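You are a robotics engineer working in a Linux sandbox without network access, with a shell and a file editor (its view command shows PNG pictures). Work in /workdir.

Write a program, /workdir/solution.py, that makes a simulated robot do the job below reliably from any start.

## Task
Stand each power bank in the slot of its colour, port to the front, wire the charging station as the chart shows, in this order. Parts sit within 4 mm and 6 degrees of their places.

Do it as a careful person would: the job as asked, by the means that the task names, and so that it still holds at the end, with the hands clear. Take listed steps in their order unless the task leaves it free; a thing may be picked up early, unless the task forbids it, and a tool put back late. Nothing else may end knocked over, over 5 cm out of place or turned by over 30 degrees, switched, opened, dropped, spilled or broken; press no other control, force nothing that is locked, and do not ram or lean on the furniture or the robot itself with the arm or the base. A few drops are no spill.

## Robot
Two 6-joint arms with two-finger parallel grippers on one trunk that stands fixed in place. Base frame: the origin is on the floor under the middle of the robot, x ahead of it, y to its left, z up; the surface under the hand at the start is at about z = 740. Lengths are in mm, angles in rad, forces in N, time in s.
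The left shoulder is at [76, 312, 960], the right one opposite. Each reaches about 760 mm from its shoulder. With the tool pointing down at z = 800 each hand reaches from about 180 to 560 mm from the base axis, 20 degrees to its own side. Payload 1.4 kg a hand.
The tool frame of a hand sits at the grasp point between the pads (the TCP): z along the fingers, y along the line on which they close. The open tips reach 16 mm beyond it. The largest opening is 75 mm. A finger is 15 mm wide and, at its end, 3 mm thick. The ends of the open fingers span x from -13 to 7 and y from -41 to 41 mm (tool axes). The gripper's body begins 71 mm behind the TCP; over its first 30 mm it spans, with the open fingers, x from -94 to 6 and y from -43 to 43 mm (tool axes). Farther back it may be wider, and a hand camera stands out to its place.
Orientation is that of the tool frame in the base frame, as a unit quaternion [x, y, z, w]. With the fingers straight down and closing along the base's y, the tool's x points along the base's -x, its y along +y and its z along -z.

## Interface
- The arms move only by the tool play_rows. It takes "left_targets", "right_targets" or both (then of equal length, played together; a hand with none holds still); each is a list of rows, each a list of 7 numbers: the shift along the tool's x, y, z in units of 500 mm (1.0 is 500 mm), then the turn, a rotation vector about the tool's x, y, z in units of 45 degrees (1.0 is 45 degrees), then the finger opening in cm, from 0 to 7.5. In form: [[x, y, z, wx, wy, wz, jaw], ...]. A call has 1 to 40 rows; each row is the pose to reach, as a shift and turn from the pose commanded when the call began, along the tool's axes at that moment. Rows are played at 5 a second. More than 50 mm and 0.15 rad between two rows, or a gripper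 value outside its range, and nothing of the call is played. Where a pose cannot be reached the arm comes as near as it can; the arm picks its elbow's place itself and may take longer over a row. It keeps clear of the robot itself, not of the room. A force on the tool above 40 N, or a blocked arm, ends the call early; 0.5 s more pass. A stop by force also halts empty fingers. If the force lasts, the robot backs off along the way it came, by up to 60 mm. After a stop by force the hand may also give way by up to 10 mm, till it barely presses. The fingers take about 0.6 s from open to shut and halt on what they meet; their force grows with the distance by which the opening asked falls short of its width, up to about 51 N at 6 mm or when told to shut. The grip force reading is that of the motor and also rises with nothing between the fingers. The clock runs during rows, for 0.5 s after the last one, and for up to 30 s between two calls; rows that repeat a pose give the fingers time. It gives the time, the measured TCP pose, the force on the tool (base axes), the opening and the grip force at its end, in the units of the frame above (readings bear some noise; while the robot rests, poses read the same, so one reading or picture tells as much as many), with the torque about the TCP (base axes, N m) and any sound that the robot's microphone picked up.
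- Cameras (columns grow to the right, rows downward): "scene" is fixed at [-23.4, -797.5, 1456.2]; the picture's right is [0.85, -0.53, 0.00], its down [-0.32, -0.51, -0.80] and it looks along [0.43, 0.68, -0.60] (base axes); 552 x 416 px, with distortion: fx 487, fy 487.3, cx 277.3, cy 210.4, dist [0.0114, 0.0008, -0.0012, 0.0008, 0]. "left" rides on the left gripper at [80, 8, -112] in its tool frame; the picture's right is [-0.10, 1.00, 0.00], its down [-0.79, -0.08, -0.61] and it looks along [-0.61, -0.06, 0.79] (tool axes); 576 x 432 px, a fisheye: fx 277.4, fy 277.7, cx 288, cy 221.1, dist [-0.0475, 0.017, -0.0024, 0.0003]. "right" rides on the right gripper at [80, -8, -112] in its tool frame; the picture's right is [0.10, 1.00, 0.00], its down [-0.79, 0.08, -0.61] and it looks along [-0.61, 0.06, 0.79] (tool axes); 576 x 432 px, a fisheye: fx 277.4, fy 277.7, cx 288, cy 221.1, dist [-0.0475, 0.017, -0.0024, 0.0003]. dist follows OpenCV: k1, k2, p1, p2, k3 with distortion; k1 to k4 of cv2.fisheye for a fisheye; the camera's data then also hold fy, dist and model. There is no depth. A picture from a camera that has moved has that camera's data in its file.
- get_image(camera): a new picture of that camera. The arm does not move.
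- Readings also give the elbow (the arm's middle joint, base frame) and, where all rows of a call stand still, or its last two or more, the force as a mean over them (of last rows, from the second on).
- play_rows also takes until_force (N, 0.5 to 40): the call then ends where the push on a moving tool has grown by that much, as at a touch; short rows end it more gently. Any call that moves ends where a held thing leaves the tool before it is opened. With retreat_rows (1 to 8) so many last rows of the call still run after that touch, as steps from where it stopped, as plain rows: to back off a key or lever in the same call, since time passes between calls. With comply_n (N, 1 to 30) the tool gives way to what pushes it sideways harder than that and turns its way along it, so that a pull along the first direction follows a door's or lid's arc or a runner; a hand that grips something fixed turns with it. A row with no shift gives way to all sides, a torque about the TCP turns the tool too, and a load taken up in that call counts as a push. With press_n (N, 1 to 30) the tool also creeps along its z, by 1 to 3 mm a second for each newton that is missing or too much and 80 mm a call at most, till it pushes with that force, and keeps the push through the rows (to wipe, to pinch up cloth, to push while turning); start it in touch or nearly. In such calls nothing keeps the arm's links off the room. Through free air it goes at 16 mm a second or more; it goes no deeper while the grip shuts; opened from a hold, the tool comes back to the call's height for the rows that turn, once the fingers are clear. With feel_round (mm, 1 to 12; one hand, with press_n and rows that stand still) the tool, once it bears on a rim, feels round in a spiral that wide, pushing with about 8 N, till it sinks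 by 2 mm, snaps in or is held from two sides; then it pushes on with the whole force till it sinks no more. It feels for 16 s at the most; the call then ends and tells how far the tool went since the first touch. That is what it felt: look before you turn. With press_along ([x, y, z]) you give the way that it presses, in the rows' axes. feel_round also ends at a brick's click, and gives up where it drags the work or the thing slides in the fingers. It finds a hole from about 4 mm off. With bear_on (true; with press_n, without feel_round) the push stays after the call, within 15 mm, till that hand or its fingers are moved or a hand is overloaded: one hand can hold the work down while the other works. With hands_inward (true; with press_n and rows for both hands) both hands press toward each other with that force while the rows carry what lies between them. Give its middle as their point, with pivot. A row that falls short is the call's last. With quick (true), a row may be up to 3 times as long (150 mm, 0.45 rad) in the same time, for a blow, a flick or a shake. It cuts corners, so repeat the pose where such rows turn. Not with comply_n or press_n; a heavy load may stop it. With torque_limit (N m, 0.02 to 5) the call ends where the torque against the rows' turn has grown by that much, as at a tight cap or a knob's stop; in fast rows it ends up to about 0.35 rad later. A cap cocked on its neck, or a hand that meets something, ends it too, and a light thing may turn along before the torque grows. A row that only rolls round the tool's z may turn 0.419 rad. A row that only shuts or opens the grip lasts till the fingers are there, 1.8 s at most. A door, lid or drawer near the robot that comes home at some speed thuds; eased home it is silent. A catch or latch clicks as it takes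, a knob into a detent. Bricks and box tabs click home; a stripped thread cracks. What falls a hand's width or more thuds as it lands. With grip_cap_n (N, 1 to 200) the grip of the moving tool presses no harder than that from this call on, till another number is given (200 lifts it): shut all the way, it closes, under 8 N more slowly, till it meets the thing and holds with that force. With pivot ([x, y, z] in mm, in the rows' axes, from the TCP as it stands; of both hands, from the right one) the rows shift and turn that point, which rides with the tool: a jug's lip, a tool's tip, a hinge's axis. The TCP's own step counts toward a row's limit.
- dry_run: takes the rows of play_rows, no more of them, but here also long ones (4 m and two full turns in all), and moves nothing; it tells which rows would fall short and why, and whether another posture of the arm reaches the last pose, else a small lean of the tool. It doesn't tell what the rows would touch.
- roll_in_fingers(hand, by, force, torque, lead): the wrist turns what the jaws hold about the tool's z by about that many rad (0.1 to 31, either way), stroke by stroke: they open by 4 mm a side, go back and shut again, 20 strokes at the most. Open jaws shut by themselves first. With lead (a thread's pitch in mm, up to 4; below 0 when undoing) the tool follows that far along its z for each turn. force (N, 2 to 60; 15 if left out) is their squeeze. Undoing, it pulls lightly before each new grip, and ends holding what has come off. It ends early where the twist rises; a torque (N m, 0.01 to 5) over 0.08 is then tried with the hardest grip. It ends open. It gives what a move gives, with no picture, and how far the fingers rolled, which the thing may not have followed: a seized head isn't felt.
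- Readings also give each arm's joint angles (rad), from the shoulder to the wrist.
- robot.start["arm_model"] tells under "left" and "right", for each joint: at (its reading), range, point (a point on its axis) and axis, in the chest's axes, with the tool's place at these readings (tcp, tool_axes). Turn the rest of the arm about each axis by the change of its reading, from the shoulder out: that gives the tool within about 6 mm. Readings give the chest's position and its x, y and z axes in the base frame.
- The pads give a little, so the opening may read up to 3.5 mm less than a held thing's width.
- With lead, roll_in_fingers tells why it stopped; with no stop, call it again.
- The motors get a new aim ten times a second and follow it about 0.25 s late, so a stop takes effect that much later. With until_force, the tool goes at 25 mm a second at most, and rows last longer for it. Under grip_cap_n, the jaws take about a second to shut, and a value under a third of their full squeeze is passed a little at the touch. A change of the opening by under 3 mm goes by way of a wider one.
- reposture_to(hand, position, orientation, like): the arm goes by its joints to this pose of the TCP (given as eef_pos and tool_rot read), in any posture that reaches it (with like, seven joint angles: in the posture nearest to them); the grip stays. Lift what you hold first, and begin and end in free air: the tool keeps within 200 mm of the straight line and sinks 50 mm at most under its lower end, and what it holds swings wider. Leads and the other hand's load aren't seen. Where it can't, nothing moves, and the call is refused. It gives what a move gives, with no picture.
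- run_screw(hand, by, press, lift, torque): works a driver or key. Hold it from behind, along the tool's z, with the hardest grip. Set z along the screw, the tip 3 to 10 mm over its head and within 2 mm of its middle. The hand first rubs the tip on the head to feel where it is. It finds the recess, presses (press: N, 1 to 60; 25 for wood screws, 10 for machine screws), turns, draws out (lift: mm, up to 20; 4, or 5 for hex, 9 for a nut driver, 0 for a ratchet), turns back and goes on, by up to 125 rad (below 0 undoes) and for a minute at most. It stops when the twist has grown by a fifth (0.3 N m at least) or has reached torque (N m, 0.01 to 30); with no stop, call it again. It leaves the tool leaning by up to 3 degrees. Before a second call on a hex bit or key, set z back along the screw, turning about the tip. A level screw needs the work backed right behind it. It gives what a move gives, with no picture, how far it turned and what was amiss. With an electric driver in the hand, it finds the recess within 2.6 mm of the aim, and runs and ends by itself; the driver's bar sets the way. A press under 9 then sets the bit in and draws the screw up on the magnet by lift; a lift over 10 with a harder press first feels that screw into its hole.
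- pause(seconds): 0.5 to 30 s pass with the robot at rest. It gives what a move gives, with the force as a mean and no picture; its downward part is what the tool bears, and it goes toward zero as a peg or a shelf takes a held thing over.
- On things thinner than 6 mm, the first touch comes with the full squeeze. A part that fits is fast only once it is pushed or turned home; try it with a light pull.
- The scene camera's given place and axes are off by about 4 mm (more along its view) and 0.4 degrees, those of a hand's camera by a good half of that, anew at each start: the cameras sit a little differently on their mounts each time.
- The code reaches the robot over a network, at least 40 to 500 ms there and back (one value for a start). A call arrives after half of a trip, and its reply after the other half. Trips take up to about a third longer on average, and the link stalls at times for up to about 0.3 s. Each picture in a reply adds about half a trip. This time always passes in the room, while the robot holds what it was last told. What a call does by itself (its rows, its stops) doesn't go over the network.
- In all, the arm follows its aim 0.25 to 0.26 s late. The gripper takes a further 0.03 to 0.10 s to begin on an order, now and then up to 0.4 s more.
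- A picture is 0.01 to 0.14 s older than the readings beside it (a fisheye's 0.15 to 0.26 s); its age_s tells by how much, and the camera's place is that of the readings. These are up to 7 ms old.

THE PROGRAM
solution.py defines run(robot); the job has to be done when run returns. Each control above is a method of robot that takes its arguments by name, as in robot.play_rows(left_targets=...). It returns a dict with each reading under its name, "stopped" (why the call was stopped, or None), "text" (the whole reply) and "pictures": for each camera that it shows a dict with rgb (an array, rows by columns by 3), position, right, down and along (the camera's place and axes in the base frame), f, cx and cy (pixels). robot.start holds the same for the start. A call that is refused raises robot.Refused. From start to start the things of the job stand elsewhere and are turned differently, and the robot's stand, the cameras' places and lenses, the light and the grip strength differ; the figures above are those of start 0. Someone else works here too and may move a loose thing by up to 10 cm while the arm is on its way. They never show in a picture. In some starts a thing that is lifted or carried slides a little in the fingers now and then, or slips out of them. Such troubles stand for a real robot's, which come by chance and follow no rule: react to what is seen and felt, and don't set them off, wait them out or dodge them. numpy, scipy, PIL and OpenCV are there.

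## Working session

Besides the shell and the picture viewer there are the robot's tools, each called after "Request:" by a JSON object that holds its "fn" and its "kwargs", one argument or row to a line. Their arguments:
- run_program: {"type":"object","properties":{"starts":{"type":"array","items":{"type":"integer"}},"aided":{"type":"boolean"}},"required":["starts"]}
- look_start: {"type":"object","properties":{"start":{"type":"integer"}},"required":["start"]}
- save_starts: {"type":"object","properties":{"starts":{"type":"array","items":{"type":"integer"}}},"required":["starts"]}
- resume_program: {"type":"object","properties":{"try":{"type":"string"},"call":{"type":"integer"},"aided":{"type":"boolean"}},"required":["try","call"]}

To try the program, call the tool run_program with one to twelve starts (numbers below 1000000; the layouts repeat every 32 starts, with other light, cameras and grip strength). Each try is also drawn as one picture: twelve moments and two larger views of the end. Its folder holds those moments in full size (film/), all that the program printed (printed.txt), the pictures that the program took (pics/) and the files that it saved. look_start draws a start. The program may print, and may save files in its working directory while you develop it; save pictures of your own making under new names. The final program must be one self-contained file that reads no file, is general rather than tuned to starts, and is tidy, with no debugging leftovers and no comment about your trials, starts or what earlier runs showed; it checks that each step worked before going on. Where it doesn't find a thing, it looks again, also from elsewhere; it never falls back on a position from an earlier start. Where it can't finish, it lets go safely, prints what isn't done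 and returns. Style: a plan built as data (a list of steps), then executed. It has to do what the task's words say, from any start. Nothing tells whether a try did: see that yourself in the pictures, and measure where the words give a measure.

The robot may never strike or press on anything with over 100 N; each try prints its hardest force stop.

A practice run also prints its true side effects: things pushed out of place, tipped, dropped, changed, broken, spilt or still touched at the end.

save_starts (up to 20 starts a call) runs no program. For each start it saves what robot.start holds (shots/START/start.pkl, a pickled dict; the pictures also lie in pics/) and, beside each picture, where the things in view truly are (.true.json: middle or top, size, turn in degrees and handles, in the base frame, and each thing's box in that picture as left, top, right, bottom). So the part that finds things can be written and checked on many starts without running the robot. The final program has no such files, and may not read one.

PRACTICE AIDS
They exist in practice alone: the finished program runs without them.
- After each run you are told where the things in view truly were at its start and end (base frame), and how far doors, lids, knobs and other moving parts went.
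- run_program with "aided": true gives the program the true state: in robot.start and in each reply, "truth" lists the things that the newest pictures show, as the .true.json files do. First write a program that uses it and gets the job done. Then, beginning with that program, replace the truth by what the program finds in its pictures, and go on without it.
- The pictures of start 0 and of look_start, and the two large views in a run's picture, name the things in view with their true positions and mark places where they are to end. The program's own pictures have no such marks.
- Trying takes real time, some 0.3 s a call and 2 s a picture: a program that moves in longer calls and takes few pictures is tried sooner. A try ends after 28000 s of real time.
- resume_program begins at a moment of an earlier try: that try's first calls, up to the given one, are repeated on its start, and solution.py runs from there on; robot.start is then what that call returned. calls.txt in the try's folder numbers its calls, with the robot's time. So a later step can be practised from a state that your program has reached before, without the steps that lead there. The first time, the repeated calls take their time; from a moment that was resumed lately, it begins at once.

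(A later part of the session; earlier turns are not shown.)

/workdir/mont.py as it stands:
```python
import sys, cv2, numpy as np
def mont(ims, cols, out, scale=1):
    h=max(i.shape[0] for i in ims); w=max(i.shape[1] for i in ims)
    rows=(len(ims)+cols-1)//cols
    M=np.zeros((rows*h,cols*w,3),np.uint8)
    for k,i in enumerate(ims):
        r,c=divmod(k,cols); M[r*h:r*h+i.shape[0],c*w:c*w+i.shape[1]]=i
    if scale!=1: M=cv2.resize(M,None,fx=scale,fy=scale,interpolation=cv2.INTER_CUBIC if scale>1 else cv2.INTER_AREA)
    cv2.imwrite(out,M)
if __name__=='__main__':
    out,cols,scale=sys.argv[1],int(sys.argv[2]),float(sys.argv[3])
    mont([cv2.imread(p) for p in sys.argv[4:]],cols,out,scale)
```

View /workdir/v/a.png

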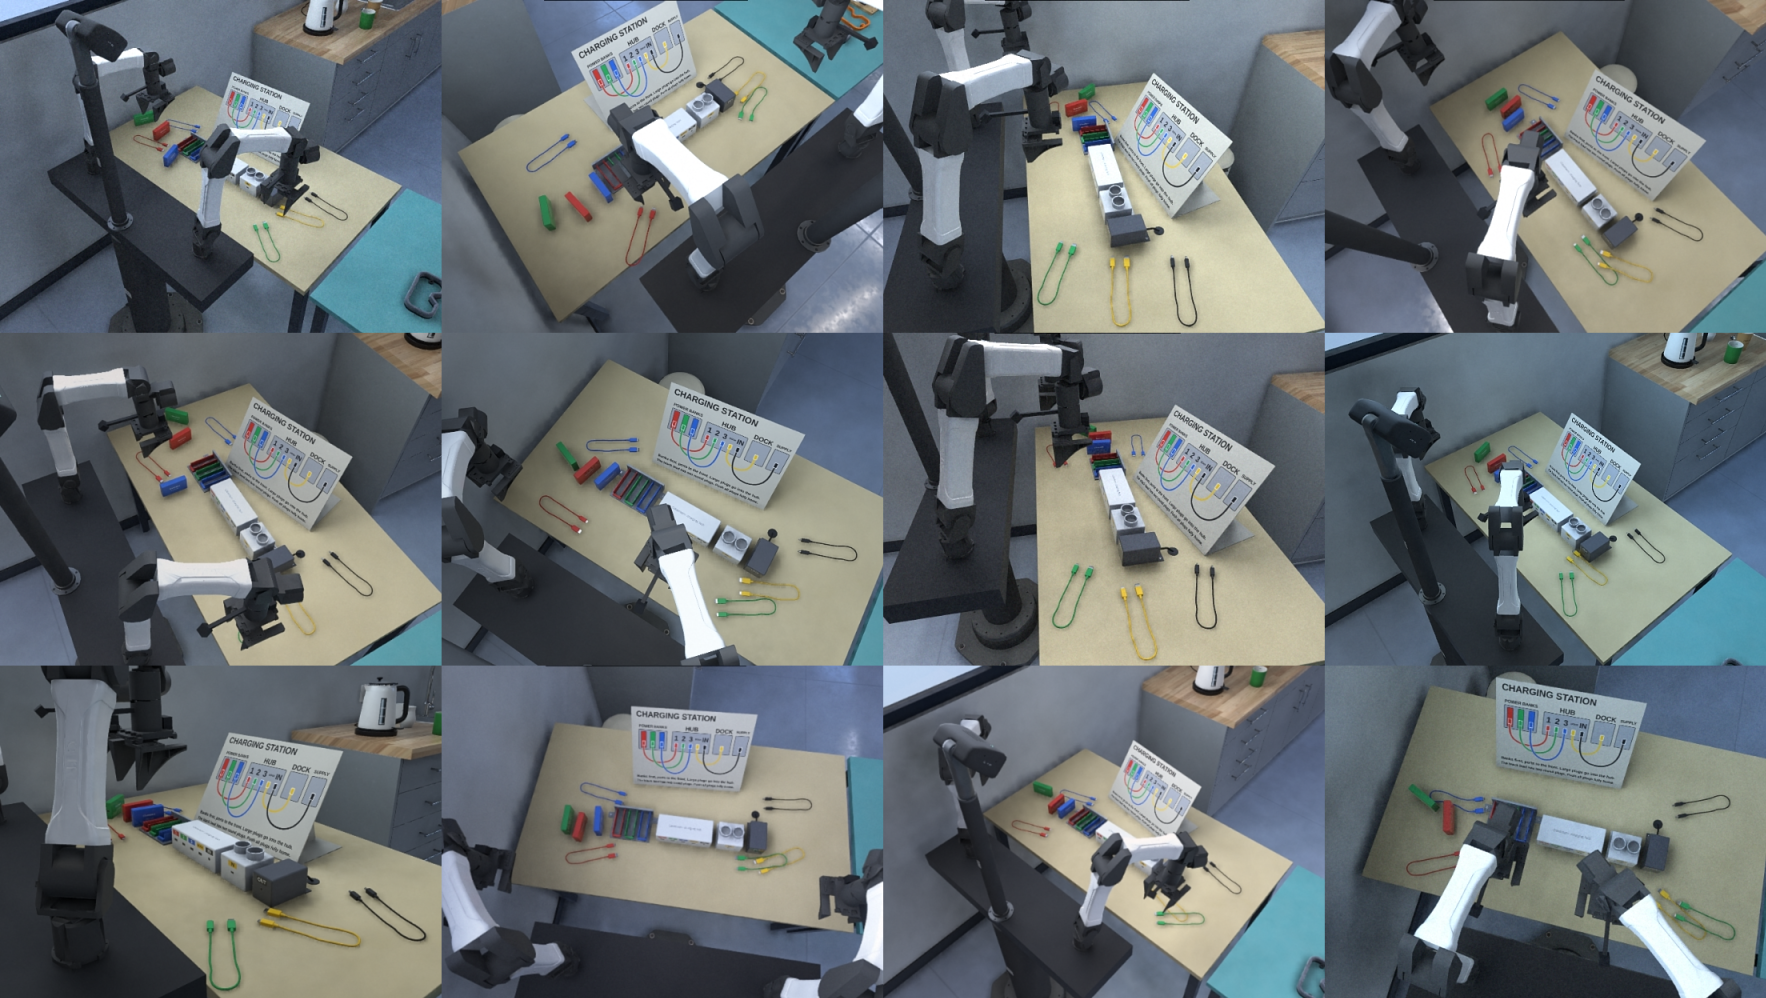

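View /workdir/v/b.png

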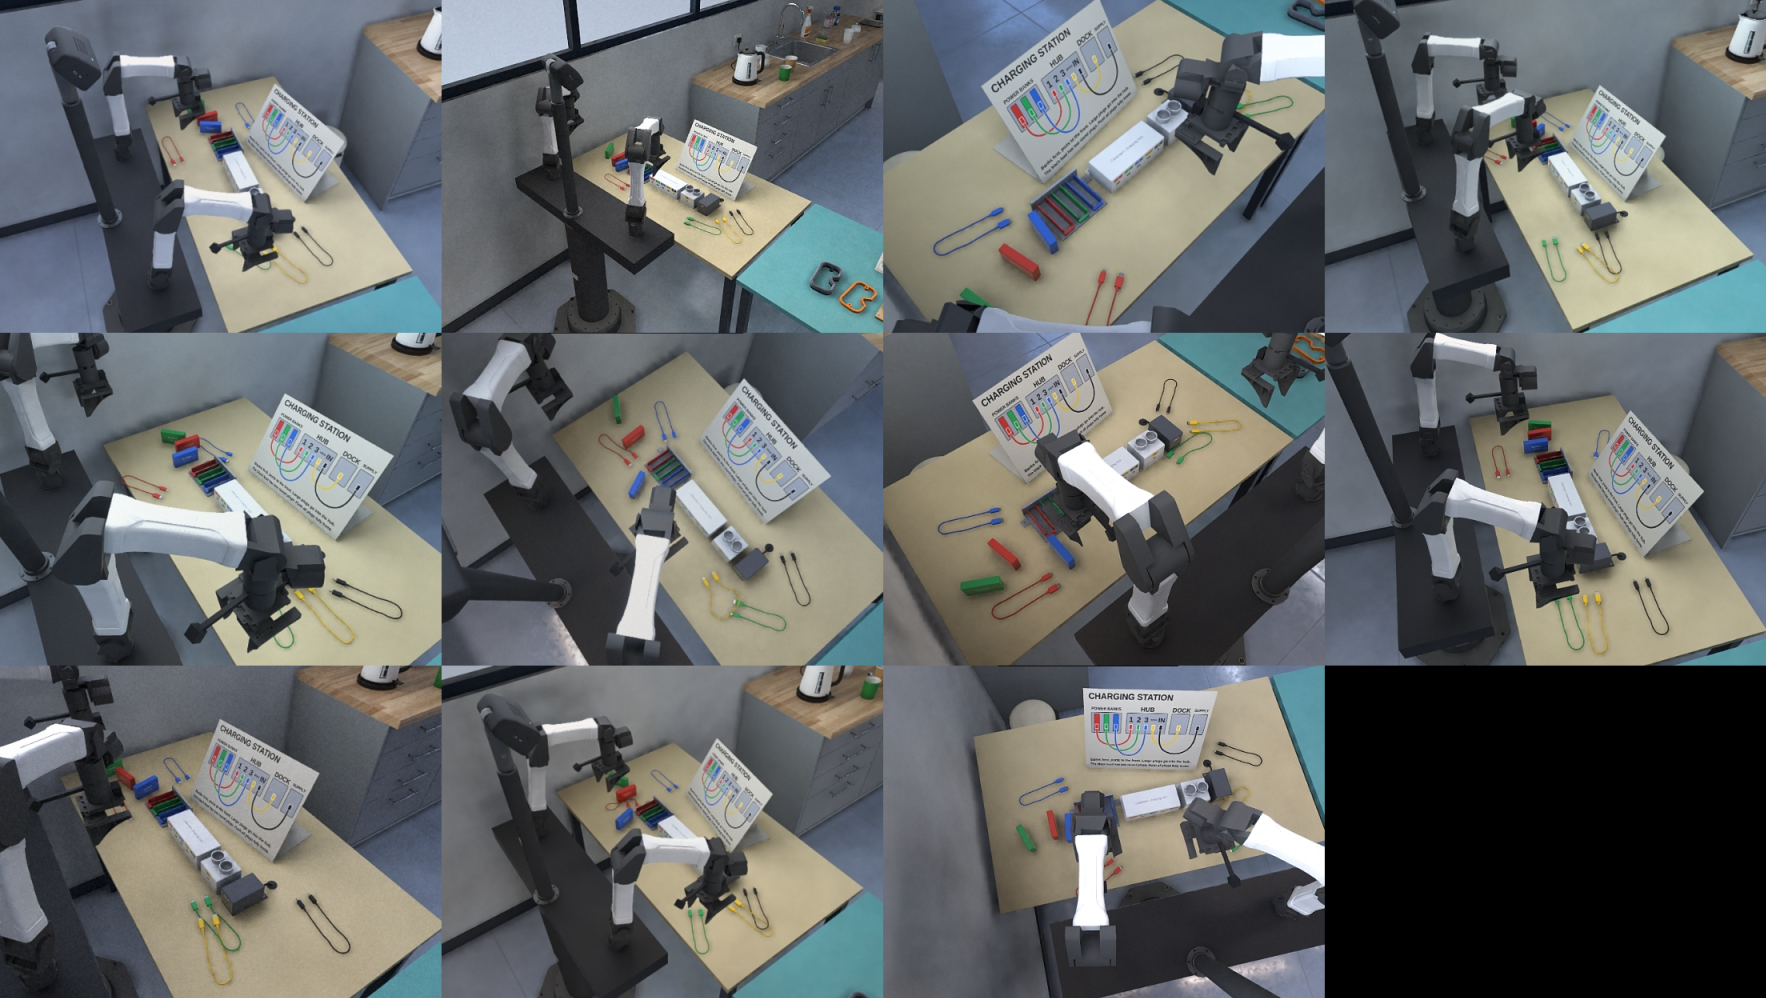

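Request:
{"fn": "look_start", "kwargs": {
  "start": 4
}}

```text
time: 0.0
left_eef_pos: [295.8, 150.6, 981.1]
left_tool_rot: [0.008, 1.0, -0.011, 0.0]
left_contact_force: [0.2, 1.1, 0.0]
left_wrist_torque: [0.01, 0.02, -0.02]
left_opening: 75.0
left_grip_force: 0.0
left_joint angles: [0.482, 0.162, 0.0, 1.646, 1.323, 1.55, 0.468]
left_elbow: [115.9, 271.0, 1221.1]
right_eef_pos: [314.1, -105.2, 981.4]
right_tool_rot: [-0.009, 1.0, 0.012, -0.002]
right_contact_force: [0.0, -0.1, -0.4]
right_wrist_torque: [0.02, 0.01, -0.04]
right_opening: 75.0
right_grip_force: 0.2
right_joint angles: [0.571, 0.316, 0.0, 1.454, 1.361, 1.548, 0.553]
right_elbow: [146.1, -245.0, 1211.0]
chest position: [0.1, -0.1, 959.8]
chest axes: [[1.0, 0.0, 0.0], [0.0, 1.0, 0.0], [0.0, 0.0, 1.0]]
pictures: runs/003_start4/pics/000_scene.png, runs/003_start4/pics/000_right.png, runs/003_start4/pics/000_left.png
```

View /workdir/runs/003_start4/pics/000_right.png

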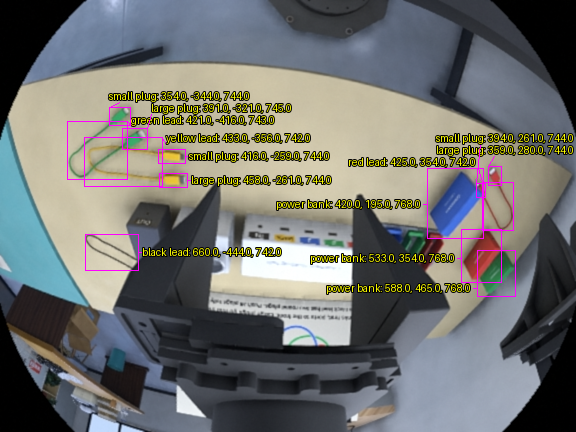

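```bash
cd /workdir; python3 - <<'E'
import json,pickle,numpy as np,cv2
from mont import mont
ims=[]
col={'red lead':(0,0,255),'green lead':(0,180,0),'blue lead':(255,0,0),'yellow lead':(0,200,255),'black lead':(0,0,0)}
for s in range(32):
    T={}
    for c in ['scene','left','right']:
        for t in json.load(open(f'shots/{s}/pics/000_{c}.true.json'))['things']:
            T[(t['name'],tuple(t['centre']))]=t
    im=np.full((200,440,3),255,np.uint8)
    P=lambda p:(int((700-p[1])/3.2),int((750-p[0])/3.2))
    for x in range(200,800,100): cv2.line(im,P((x,700)),P((x,-700)),(220,220,220))
    for y in range(-600,700,300): cv2.line(im,P((100,y)),P((800,y)),(220,220,220))
    for t in T.values():
        if 'corners' in t:
            cv2.polylines(im,[np.array([P(p) for p in t['corners']])],True,col[t['name']])
        else:
            a=np.radians(t['yaw']); L=max(t['size'])/2
            d=np.array([-np.sin(a),np.cos(a)])*L; c=np.array(t['centre'][:2])
            cv2.arrowedLine(im,P(c-d),P(c+d),(128,0,128) if t['name']!='small plug' else (128,128,0),2 if 'bank' in t['name'] else 1,tipLength=.3)
    cv2.putText(im,str(s),(2,15),0,.5,(0,0,0)); cv2.rectangle(im,(0,0),(439,199),(0,0,0))
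    ims.append(im)
mont(ims,4,'v/a.png')
E
```

```text
(no output)
```

View /workdir/v/a.png

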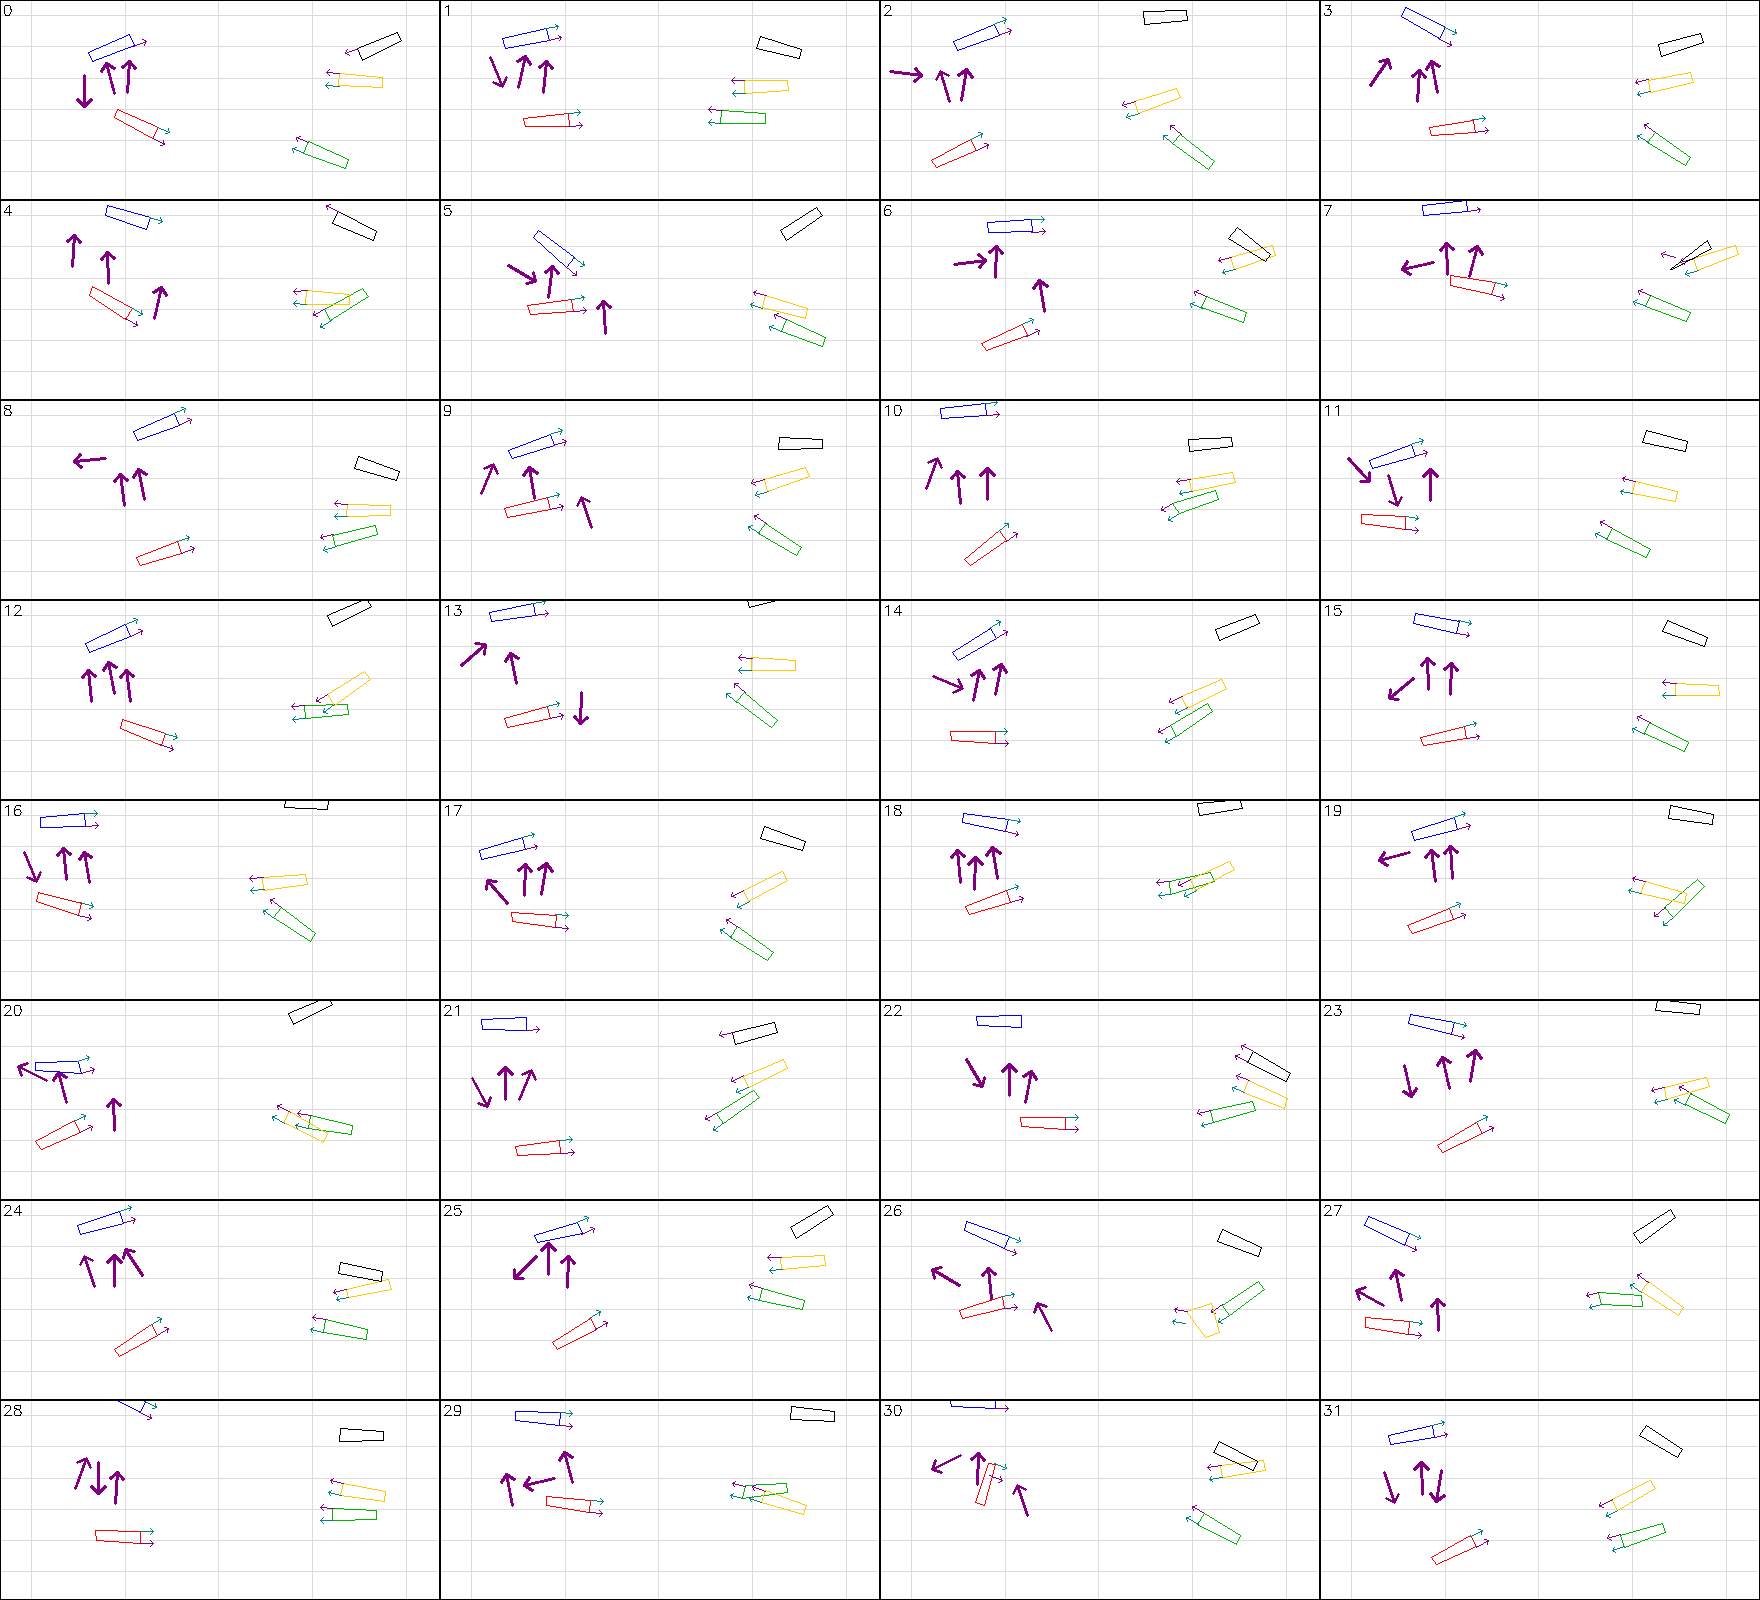

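```bash
cd /workdir; mkdir -p dev; cat > dev/xlib.py <<'E'
import numpy as np, pickle, os, time
from scipy.spatial.transform import Rotation as Rot
DOWN=np.diag([-1.,1,-1])
def Rz(a): return Rot.from_rotvec([0,0,np.radians(a)]).as_matrix()
def Ry(a): return Rot.from_rotvec([0,np.radians(a),0]).as_matrix()
def Rx(a): return Rot.from_rotvec([np.radians(a),0,0]).as_matrix()
def tool(yaw=0,pitch=0): return Rz(yaw)@Ry(-pitch)@DOWN   # pitch>0: fingers point forward
class X:
    def __init__(s,robot):
        s.r=robot; s.last=robot.start; s.log=[]; s.n=0
        s.jaw={h:min(7.5,s.last[h+'_opening']/10) for h in('left','right')}
    def pose(s,h): return np.array(s.last[h+'_eef_pos']),Rot.from_quat(s.last[h+'_tool_rot']).as_matrix()
    def play(s,h,rows,**k):
        t=time.time()
        r=s.r.play_rows(**{h+'_targets':rows},**k); s.last=r
        s.dt=time.time()-t
        return r
    def rel(s,h,d,w=(0,0,0),jaw=None,step=35,hold=0,**k):
        p,R=s.pose(h)
        if jaw is not None: s.jaw[h]=jaw
        d=R.T@np.array(d,float); w=R.T@np.array(w,float)
        n=int(max(1,np.ceil(np.linalg.norm(d)/step),np.ceil(np.linalg.norm(w)/0.13)))
        rows=[[*map(float,d*i/n/500),*map(float,w*i/n/(np.pi/4)),s.jaw[h]] for i in range(1,n+1)]
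        rows+= [rows[-1]]*hold
        return s.play(h,rows,**k)
    def go(s,h,p,R,jaw=None,it=1,**k):
        for i in range(it):
            p0,R0=s.pose(h)
            r=s.rel(h,np.array(p)-p0,Rot.from_matrix(R@R0.T).as_rotvec(),jaw,**k)
            p1,R1=s.pose(h)
            print('go',h,np.round(p,1),'err',np.round(p1-p,1),np.round(np.degrees(Rot.from_matrix(R1@R.T).as_rotvec()),1),r['stopped'],'F',r[h+'_contact_force'],'t',r['time'],'real %.1f'%s.dt,list(r.get('pictures',{})))
        return r
    def pic(s,c,tag=''):
        t=time.time()
        r=s.r.get_image(camera=c)
        rec=dict(r['pictures'][c]); rec['tag']=tag; rec['cam']=c
        rec['read']={k:v for k,v in s.last.items() if k not in('pictures','arm_model','truth')}
        rec['truth']=r.get('truth')
        s.log.append(rec); print('pic',len(s.log)-1,c,tag,'real %.1f'%(time.time()-t))
        return r
    def save(s): pickle.dump(s.log,open('log.pkl','wb'))
E
cat > dev/e1.py <<'E'
def run(robot):
    print(os.getcwd(), [a for a in dir(robot) if not a.startswith('_')])
    x=X(robot)
    r=x.go('right',(330,-100,860),tool(),it=2)
    print(r['text']); print(r.keys())
    r=x.pic('right'); print(r['text']); print(r.keys()); print(r.get('truth'))
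    x.go('right',(380,-20,800),tool(),it=2); x.pic('right')
    x.go('right',(380,-130,800),tool(),it=1); x.pic('right')
    x.go('right',(380,-240,800),tool(),it=1); x.pic('right')
    x.go('right',(340,-240,790),tool(0,40),it=1); x.pic('right')
    x.go('right',(340,-130,790),tool(0,40),it=1); x.pic('right')
    x.go('right',(340,-20,790),tool(0,40),it=1); x.pic('right')
    x.go('right',(290,-260,800),tool(68),it=1); x.pic('right')
    x.go('right',(290,-260,775),tool(68),it=1); x.pic('right')
    x.go('right',(290,-260,860),tool(68),it=1)
    x.go('right',(570,-420,800),tool(90),it=1); x.pic('right')
    x.go('left',(350,330,860),tool(),it=1); x.pic('left')
    x.go('left',(380,330,790),tool(),it=1); x.pic('left')
    x.go('left',(350,420,790),tool(0,30),it=1); x.pic('left')
    x.go('left',(380,190,800),tool(0),it=1); x.pic('left')
    x.go('left',(480,190,860),tool(0),it=1); x.pic('left')
    x.go('left',(320,190,790),tool(-110),it=1); x.pic('left')
    x.pic('scene')
    x.save()
E
cat dev/xlib.py dev/e1.py > solution.py
```

```text
(no output)
```

Request:
{"fn": "run_program", "kwargs": {
  "starts": [0],
  "aided": true
}}

```text
start 0: the program ran to its end; ended at 39 s after 36 calls; force stops 0; side effects: none; picture: runs/004_start0/film.png
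truly, at the start (base frame, mm): power bank middle [499.0, 347.0, 768.0], turned -74.0 degrees; power bank middle [460.0, 429.0, 768.0], turned 89.0 degrees; power bank middle [503.0, 289.0, 768.0], turned -94.0 degrees; red lead middle [358.0, 272.0, 742.0]; large plug middle [298.0, 192.0, 744.0], turned 155.0 degrees; small plug middle [334.0, 176.0, 744.0], turned 155.0 degrees; green lead middle [248.0, -351.0, 742.0]; large plug middle [303.0, -268.0, 744.0], turned -22.0 degrees; small plug middle [266.0, -254.0, 744.0], turned -22.0 degrees; blue lead middle [591.0, 350.0, 742.0]; large plug middle [610.0, 252.0, 744.0], turned -157.0 degrees; yellow lead middle [488.0, -461.0, 742.0]; large plug middle [516.0, -366.0, 744.0], turned -5.0 degrees; small plug middle [476.0, -364.0, 744.0], turned -5.0 degrees; black lead middle [606.0, -523.0, 742.0]; round plug middle [586.0, -426.0, 745.0], turned 23.0 degrees
truly, at the end (base frame, mm): power bank middle [499.0, 347.0, 768.0], turned -74.0 degrees; power bank middle [460.0, 429.0, 768.0], turned 89.0 degrees; power bank middle [503.0, 289.0, 768.0], turned -94.0 degrees; red lead middle [358.0, 272.0, 742.0]; large plug middle [298.0, 192.0, 744.0], turned 155.0 degrees; small plug middle [334.0, 176.0, 744.0], turned 155.0 degrees; green lead middle [248.0, -351.0, 742.0]; large plug middle [303.0, -268.0, 744.0], turned -22.0 degrees; small plug middle [266.0, -254.0, 744.0], turned -22.0 degrees; blue lead middle [591.0, 350.0, 742.0]; large plug middle [610.0, 252.0, 744.0], turned -157.0 degrees; small plug middle [647.0, 269.0, 744.0], turned -157.0 degrees; yellow lead middle [488.0, -461.0, 742.0]; large plug middle [516.0, -366.0, 744.0], turned -5.0 degrees; small plug middle [476.0, -364.0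, 744.0], turned -5.0 degrees; black lead middle [606.0, -523.0, 742.0]
oot_top_z': [740.0, 749.0]}, {'name': 'black lead', 'centre': [606.0, -523.0, 742.0], 'corners': [[619.0, -586.0, 742.0], [647.0, -573.0, 742.0], [594.0, -444.0, 745.0], [557.0, -460.0, 745.0]], 'top_z': 745.0}, {'name': 'round plug', 'centre': [586.0, -426.0, 745.0], 'size': [11.0, 11.0, 45.0], 'yaw': 23.0, 'tilt': 90, 'foot_top_z': [740.0, 751.0]}]
go right [380 -20 800] err [ 0.7 -3.9 -8.6] [ 0.5 -0.8 -0.1] None F [-3.6, -4.4, 0.2] t 4.2 real 2.2 []
go right [380 -20 800] err [4.2 2.5 2. ] [ 0.3 -0.7 -0.2] None F [-6.0, -4.1, 1.2] t 5.1 real 1.2 []
pic 1 right  real 2.4
go right [ 380 -130  800] err [-12.2   0.9 -10.9] [-2.3  3.7 -0.9] None F [3.5, 2.1, 0.0] t 7.2 real 2.1 []
pic 2 right  real 1.7
go right [ 380 -240  800] err [ 3.5 -2.1  0.6] [-0.5  0.  -1. ] None F [4.7, 0.8, -1.7] t 9.0 real 2.1 []
pic 3 right  real 1.7
go right [ 340 -240  790] err [-11.   -3.3  -8. ] [0.3 3.  2.5] None F [2.8, -1.1, -2.1] t 11.2 real 2.6 []
pic 4 right  real 2.9
go right [ 340 -130  790] err [16.1  7.1 20.6] [ 2.2 -5.8  1.4] None F [-1.6, -3.4, 1.2] t 13.0 real 2.3 []
pic 5 right  real 1.8
go right [340 -20 790] err [5.6 0.4 1.1] [ 0.7  0.1 -0.7] None F [-0.7, -2.8, 0.9] t 14.8 real 1.3 []
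pic 6 right  real 1.6
go right [ 290 -260  800] err [-3.   0.3 -2.1] [-2.2 -0.2 -4. ] None F [3.1, 1.2, -2.5] t 18.0 real 2.8 []
pic 7 right  real 2.3
go right [ 290 -260  775] err [-6.1 -3.8 10.1] [-0.8  0.8  1.2] None F [0.0, 1.0, 2.7] t 19.3 real 1.2 []
pic 8 right  real 1.5
go right [ 290 -260  860] err [  1.8  -1.3 -14.9] [ 0.4 -0.4  1.5] None F [-0.3, -0.3, -2.7] t 20.9 real 1.2 []
go right [ 570 -420  800] err [ 9.2 -4.2 12.4] [-0.2 -2.8 -1.7] None F [-7.1, 1.0, -0.3] t 23.6 real 3.0 []
pic 9 right  real 2.3
go left [350 330 860] err [-1.5  4.   9.5] [ 0.5  0.3 -1.3] None F [-0.1, 0.2, 1.9] t 26.0 real 1.6 []
pic 10 left  real 1.8
go left [380 330 790] err [-10.    0.1  -5.2] [0.3 1.8 0.9] None F [-3.5, 0.7, 1.5] t 27.7 real 1.7 []
pic 11 left  real 1.6
go left [350 420 790] err [ -2.   -8.  -16.1] [-1.5  2.5  2.4] None F [3.2, 2.0, -1.9] t 29.8 real 1.4 []
pic 12 left  real 2.3
go left [380 190 800] err [11.6 -1.4 12.3] [-1.3 -7.8 -3.7] None F [-3.3, 1.3, -0.3] t 32.2 real 2.7 []
pic 13 left  real 1.7
go left [480 190 860] err [ 8.1 -1.2 -3.3] [ 0.5 -1.9  1. ] None F [-6.2, 0.9, -0.3] t 33.8 real 1.8 []
pic 14 left  real 1.7
go left [320 190 790] err [-25.   13.5   8.5] [3.8 7.  3. ] None F [3.6, -1.6, -1.3] t 37.8 real 3.9 []
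pic 15 left  real 3.4
pic 16 scene  real 1.0
```

```bash
cd /workdir; ls runs/004_start0 runs/004_start0/pics | head -60; head -c 2500 runs/004_start0/printed.txt; head -8 runs/004_start0/calls.txt
```

```text
runs/004_start0:
calls.txt
film
film.png
log.pkl
pics
printed.txt
solution.py

runs/004_start0/pics:
000_left.json
000_left.png
000_right.json
000_right.png
000_scene.json
000_scene.png
003_right.json
003_right.png
007_right.json
007_right.png
009_right.json
009_right.png
011_right.json
011_right.png
014_right.json
014_right.png
016_right.json
016_right.png
018_right.json
018_right.png
021_right.json
021_right.png
023_right.json
023_right.png
027_right.json
027_right.png
029_left.json
029_left.png
031_left.json
031_left.png
034_left.json
034_left.png
036_left.json
036_left.png
038_left.json
038_left.png
041_left.json
041_left.png
042_scene.json
042_scene.png
/workdir/runs/004_start0 ['Refused', 'start']
go right [ 330 -100  860] err [-0.4 -1.5  9.8] [0.5 0.8 0.5] None F [1.7, -0.3, 2.1] t 1.4 real 2.1 []
go right [ 330 -100  860] err [2.5 2.6 1.8] [ 0.5 -0.9  0.1] None F [0.5, -0.7, 2.1] t 2.4 real 0.9 []
time: 2.4
left_eef_pos: [243.7, 480.9, 1014.6]
left_tool_rot: [-0.006, 1.0, 0.007, -0.008]
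left_contact_force: [-0.7, 0.0, 0.1]
left_wrist_torque: [0.03, 0.01, -0.01]
left_opening: 75.1
left_grip_force: 0.0
left_joint angles: [-0.661, 0.082, 0.0, 1.606, 1.457, 1.592, -0.649]
left_elbow: [93.0, 324.9, 1223.0]
right_eef_pos: [332.5, -97.4, 861.8]
right_tool_rot: [-0.001, 1.0, 0.004, 0.008]
right_contact_force: [0.5, -0.7, 2.1]
right_wrist_torque: [0.0, 0.08, 0.02]
right_opening: 75.1
right_grip_force: 0.0
right_joint angles: [0.571, 0.461, 0.0, 1.731, 0.932, 1.571, 0.569]
right_elbow: [176.1, -226.0, 1195.9]
right joints allow a turn about the tool's z of: [1.396, -2.793]
chest position: [0.1, 0.0, 959.9]
chest axes: [[1.0, 0.0, 0.0], [0.0, 1.0, 0.0], [0.0, 0.0, 1.0]]
dict_keys(['stopped', 'text', 'time', 'left_eef_pos', 'left_tool_rot', 'left_contact_force', 'left_wrist_torque', 'left_opening', 'left_grip_force', 'left_joint angles', 'left_elbow', 'right_eef_pos', 'right_tool_rot', 'right_contact_force', 'right_wrist_torque', 'right_opening', 'right_grip_force', 'right_joint angles', 'right_elbow', "right joints allow a turn about the tool's z of", 'chest position', 'chest axes', 'truth', 'pictures'])
pic 0 right  real 2.1
taken
dict_keys(['stopped', 'text', 'taken', 'truth', 'pictures'])
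[{'name': 'power bank', 'centre': [499.0, 347.0, 768.0], 'size': [22.0, 100.0, 56.0], 'yaw': -74.0, 'tilt': 0, 'foot_top_z': [740.0, 796.0]}, {'name': 'power bank', 'centre': [460.0, 429.0, 768.0], 'size': [22.0, 100.0, 56.0], 'yaw': 89.0, 'tilt': 0, 'foot_top_z': [740.0, 796.0]}, {'name': 'power bank', 'centre': [503.0, 289.0, 768.0], 'size': [22.0, 100.0, 56.0], 'yaw': -94.0, 'tilt': 0, 'foot_top_z': [740.0, 796.0]}, {'name': 'red lead', 'centre': [358.0, 272.0, 742.0], 'corners': [[342.0, 193.0, 744.0], [400.0, 325.0, 742.0], [373.0, 333.0, 742.0], [306.0, 211.0, 744.0]], 'top_z': 744.0}, {'name': 'large plug', 'centre': [298.0, 192.0, 744.0], 'size': [16.0, 9.0, 44.0], 'yaw': 155.0, 'tilt': 90, 'foot_top_z': [740.0, 749.0]}, {'name': 'small plug', 'centre': [334.0, 176.0, 744.0], 'size': [13.0, 9.0, 42.0], 'yaw': 155.0, 'tilt': 90, 'foot_top_z': [740.0, 749.0]}, {'name': 'green lead', 'centre': [248.0, -351.0, 742.0], 'co1 1.4 s play_rows
2 2.4 s play_rows
3 2.6 s get_image
4 4.2 s play_rows
5 5.1 s play_rows
6 5.3 s get_image
7 7.2 s play_rows
8 7.4 s get_image
```

```bash
cd /workdir; p=runs/004_start0/pics; python3 mont.py v/a.png 3 1.0 $p/{003,007,009,011,014,016,018,021,023}_right.png; python3 mont.py v/b.png 3 1.0 $p/027_right.png $p/{029,031,034,036,038,041}_left.png $p/042_scene.png
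```

```text
(no output)
```

View /workdir/v/a.png

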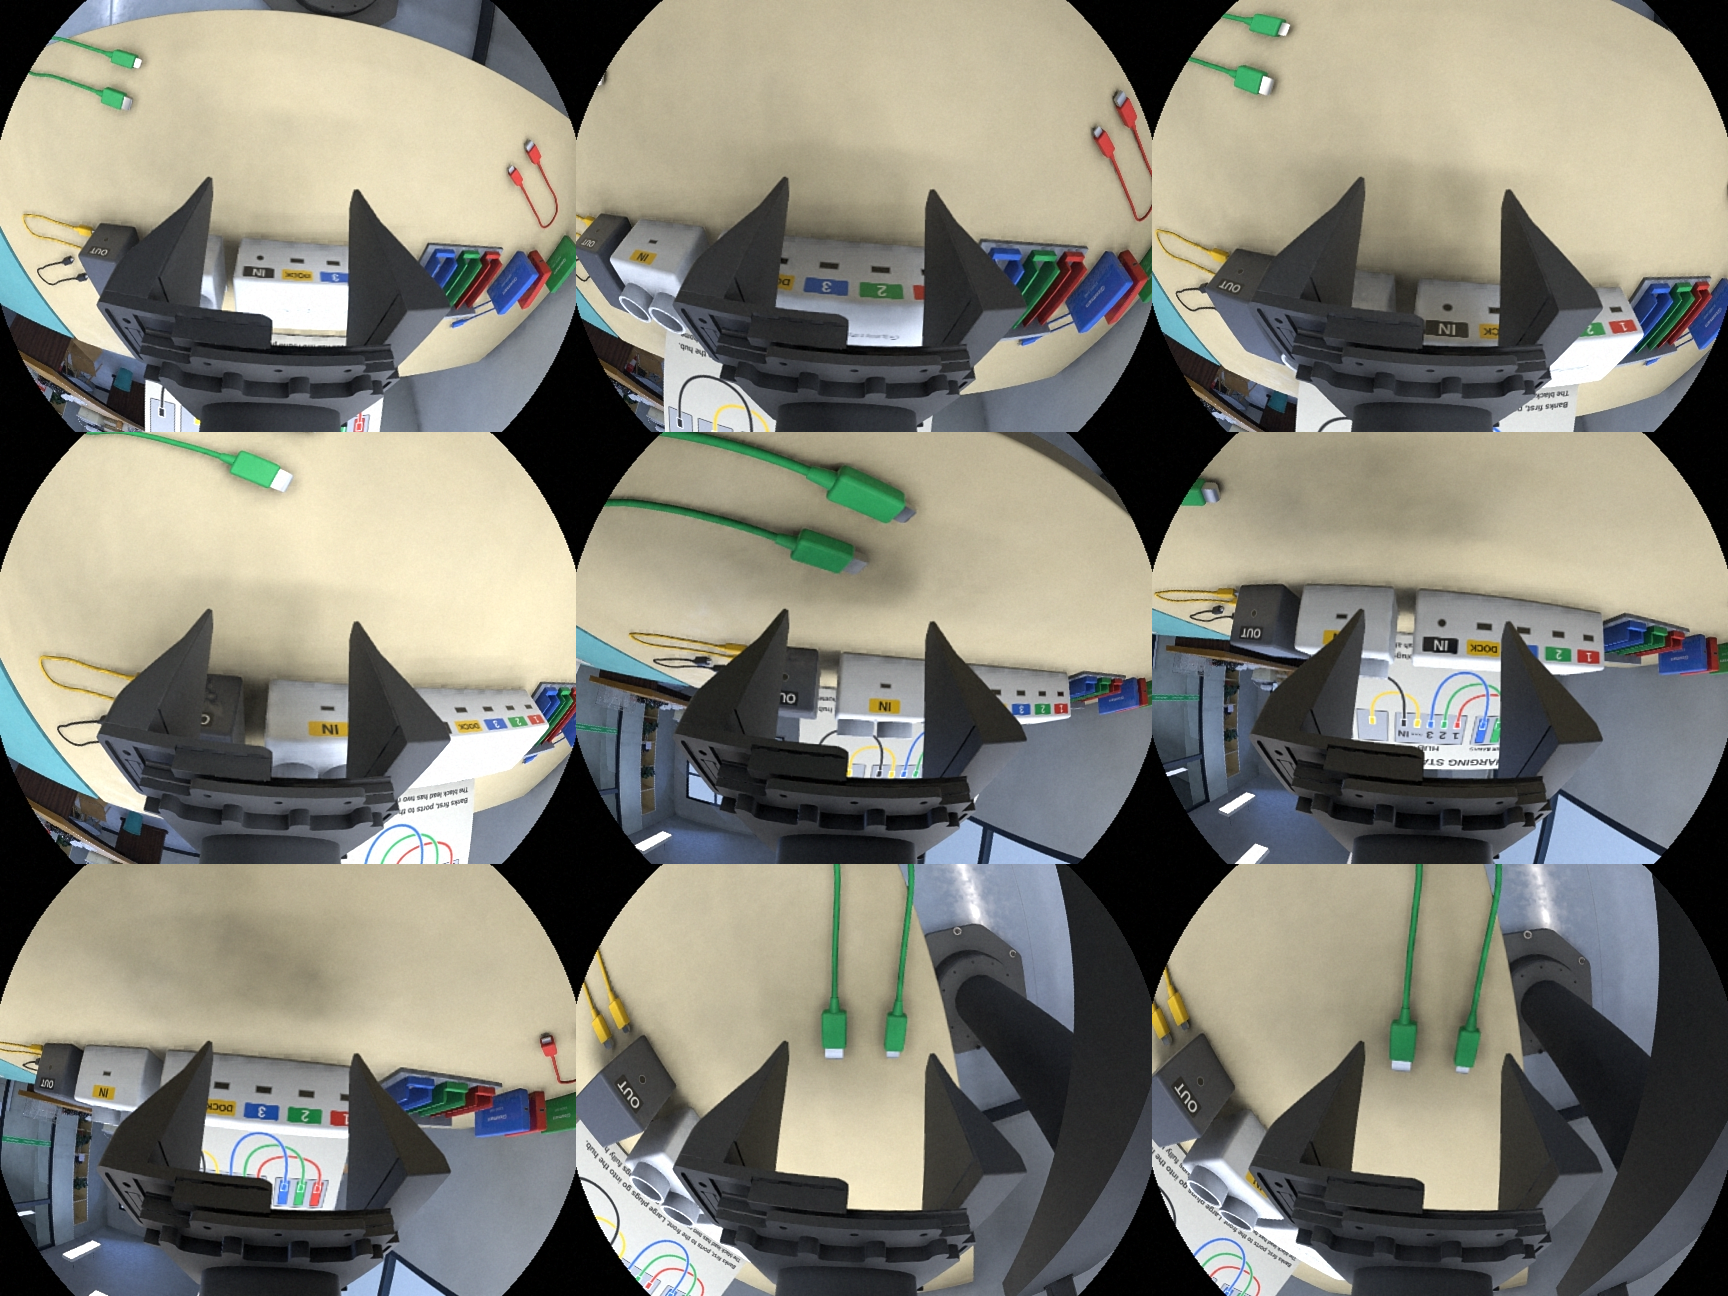

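View /workdir/v/b.png

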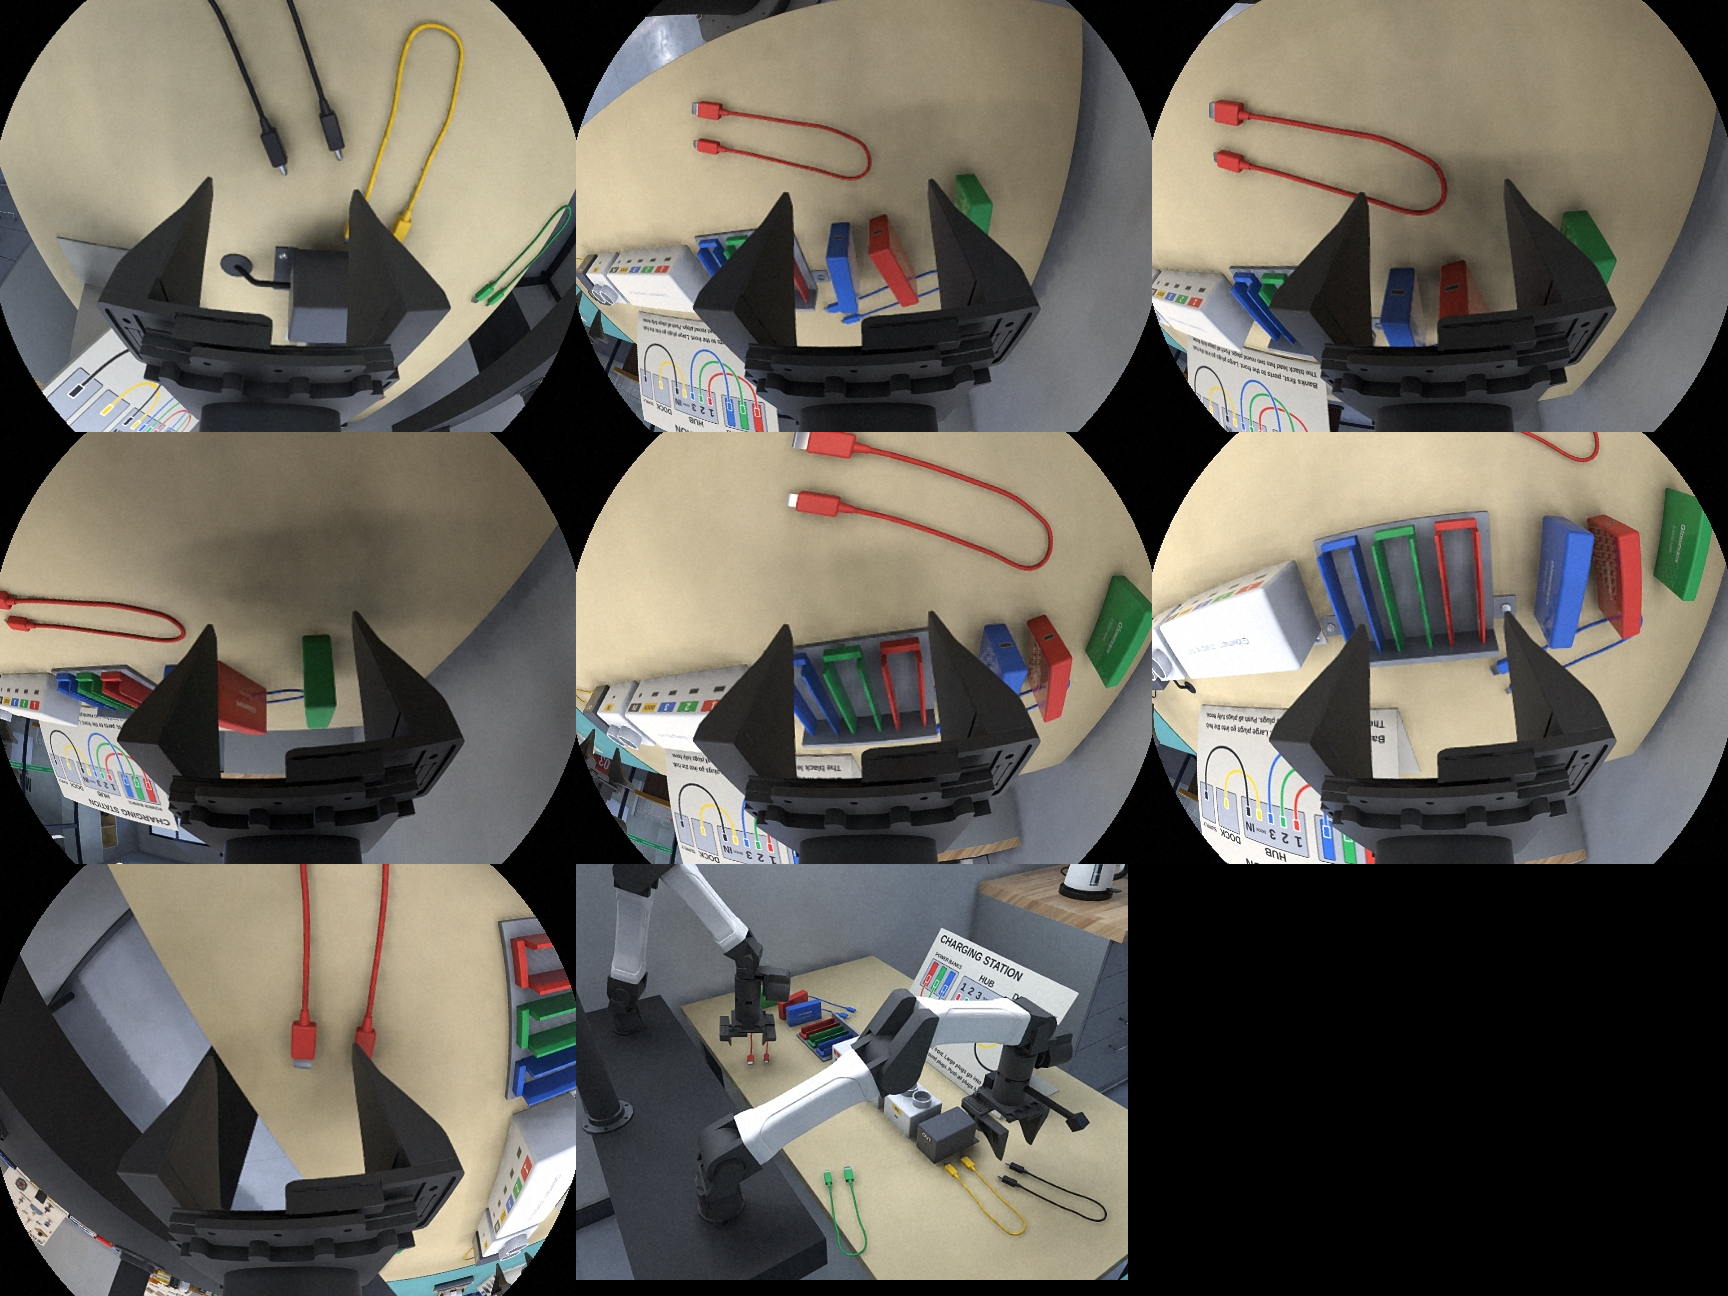

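```bash
cd /workdir; python3 - <<'E'
import pickle,numpy as np
from scipy.spatial.transform import Rotation as Rot
np.set_printoptions(precision=3,suppress=True,linewidth=150)
def fk_all(m,q):
    R=np.eye(3);t=np.zeros(3);P=[];A=[]
    for i in range(7):
        p=np.array(m['point'][i]);a=np.array(m['axis'][i])
        P.append(R@p+t);A.append(R@a)
        if np.linalg.norm(a)<.5: continue
        Ri=Rot.from_rotvec(a/np.linalg.norm(a)*(q[i]-m['at'][i])).as_matrix()
        t=R@(p-Ri@p)+t;R=R@Ri
    return np.array(P),np.array(A),R@np.array(m['tcp'])+t,R@np.array(m['tool_axes']).T
for s in (0,5,17):
  d=pickle.load(open(f'shots/{s}/start.pkl','rb'))
  for h in('left','right'):
    m=d['arm_model'][h]
    P,A,p,R=fk_all(m,[0,0,0,np.pi/2,np.pi/2,np.pi/2,0])
    print(s,h,P.round(1).tolist(),p.round(1))
    if s==0: print(A.round(3).tolist(),R.round(4).tolist())
E
```

```text
0 left [[60.0, 300.0, -40.9], [80.0, 300.0, 0.0], [80.0, 300.0, 0.0], [80.1, 300.0, 264.0], [325.0, 300.0, 324.0], [364.5, 300.0, 250.0], [325.0, 300.1, 214.7]] [281.  300.   83.7]
[[0.0, 0.0, -1.0], [-0.0, 1.0, 0.0], [0.0, 0.0, 0.0], [-0.0, 1.0, 0.0], [-0.0, 1.0, -0.0], [1.0, 0.0, -0.0], [0.0, -0.0, 1.0]] [[-1.0, 0.0, -0.0001], [0.0001, 1.0, 0.0], [0.0001, 0.0, -1.0]]
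0 right [[60.0, -300.0, -40.9], [80.0, -299.9, -0.0], [80.0, -299.9, -0.0], [80.0, -300.0, 264.0], [325.0, -300.0, 323.9], [364.5, -300.0, 249.9], [325.0, -300.0, 214.6]] [ 281.  -299.9   83.6]
[[0.0, 0.0, 1.0], [-0.0, 1.0, 0.0], [0.0, 0.0, 0.0], [-0.0, 1.0, -0.0], [-0.0, 1.0, -0.0], [-1.0, 0.0, 0.0], [-0.0, 0.0, -1.0]] [[-1.0, -0.0001, -0.0002], [0.0, 1.0, 0.0], [0.0001, 0.0, -1.0]]
5 left [[60.0, 300.0, -40.9], [80.1, 300.0, 0.0], [80.1, 300.0, 0.0], [80.0, 300.0, 264.0], [325.0, 299.9, 324.1], [364.5, 300.0, 250.0], [325.0, 300.0, 214.8]] [281.  299.9  83.7]
5 right [[60.0, -300.0, -40.9], [80.0, -300.0, -0.0], [80.0, -300.0, -0.0], [80.0, -300.0, 264.0], [325.0, -300.0, 324.0], [364.5, -300.0, 250.0], [325.0, -300.0, 214.7]] [ 281.  -300.1   83.7]
17 left [[60.0, 300.0, -40.9], [80.0, 300.0, 0.0], [80.0, 300.0, 0.0], [80.0, 300.0, 264.0], [325.1, 300.0, 323.9], [364.5, 300.0, 250.0], [325.0, 300.0, 214.7]] [280.9 300.   83.7]
17 right [[60.0, -300.0, -40.9], [79.9, -300.0, 0.0], [79.9, -300.0, 0.0], [80.0, -299.9, 264.0], [325.0, -300.0, 324.0], [364.5, -300.0, 250.0], [325.0, -299.9, 214.7]] [ 281.  -299.9   83.7]
```

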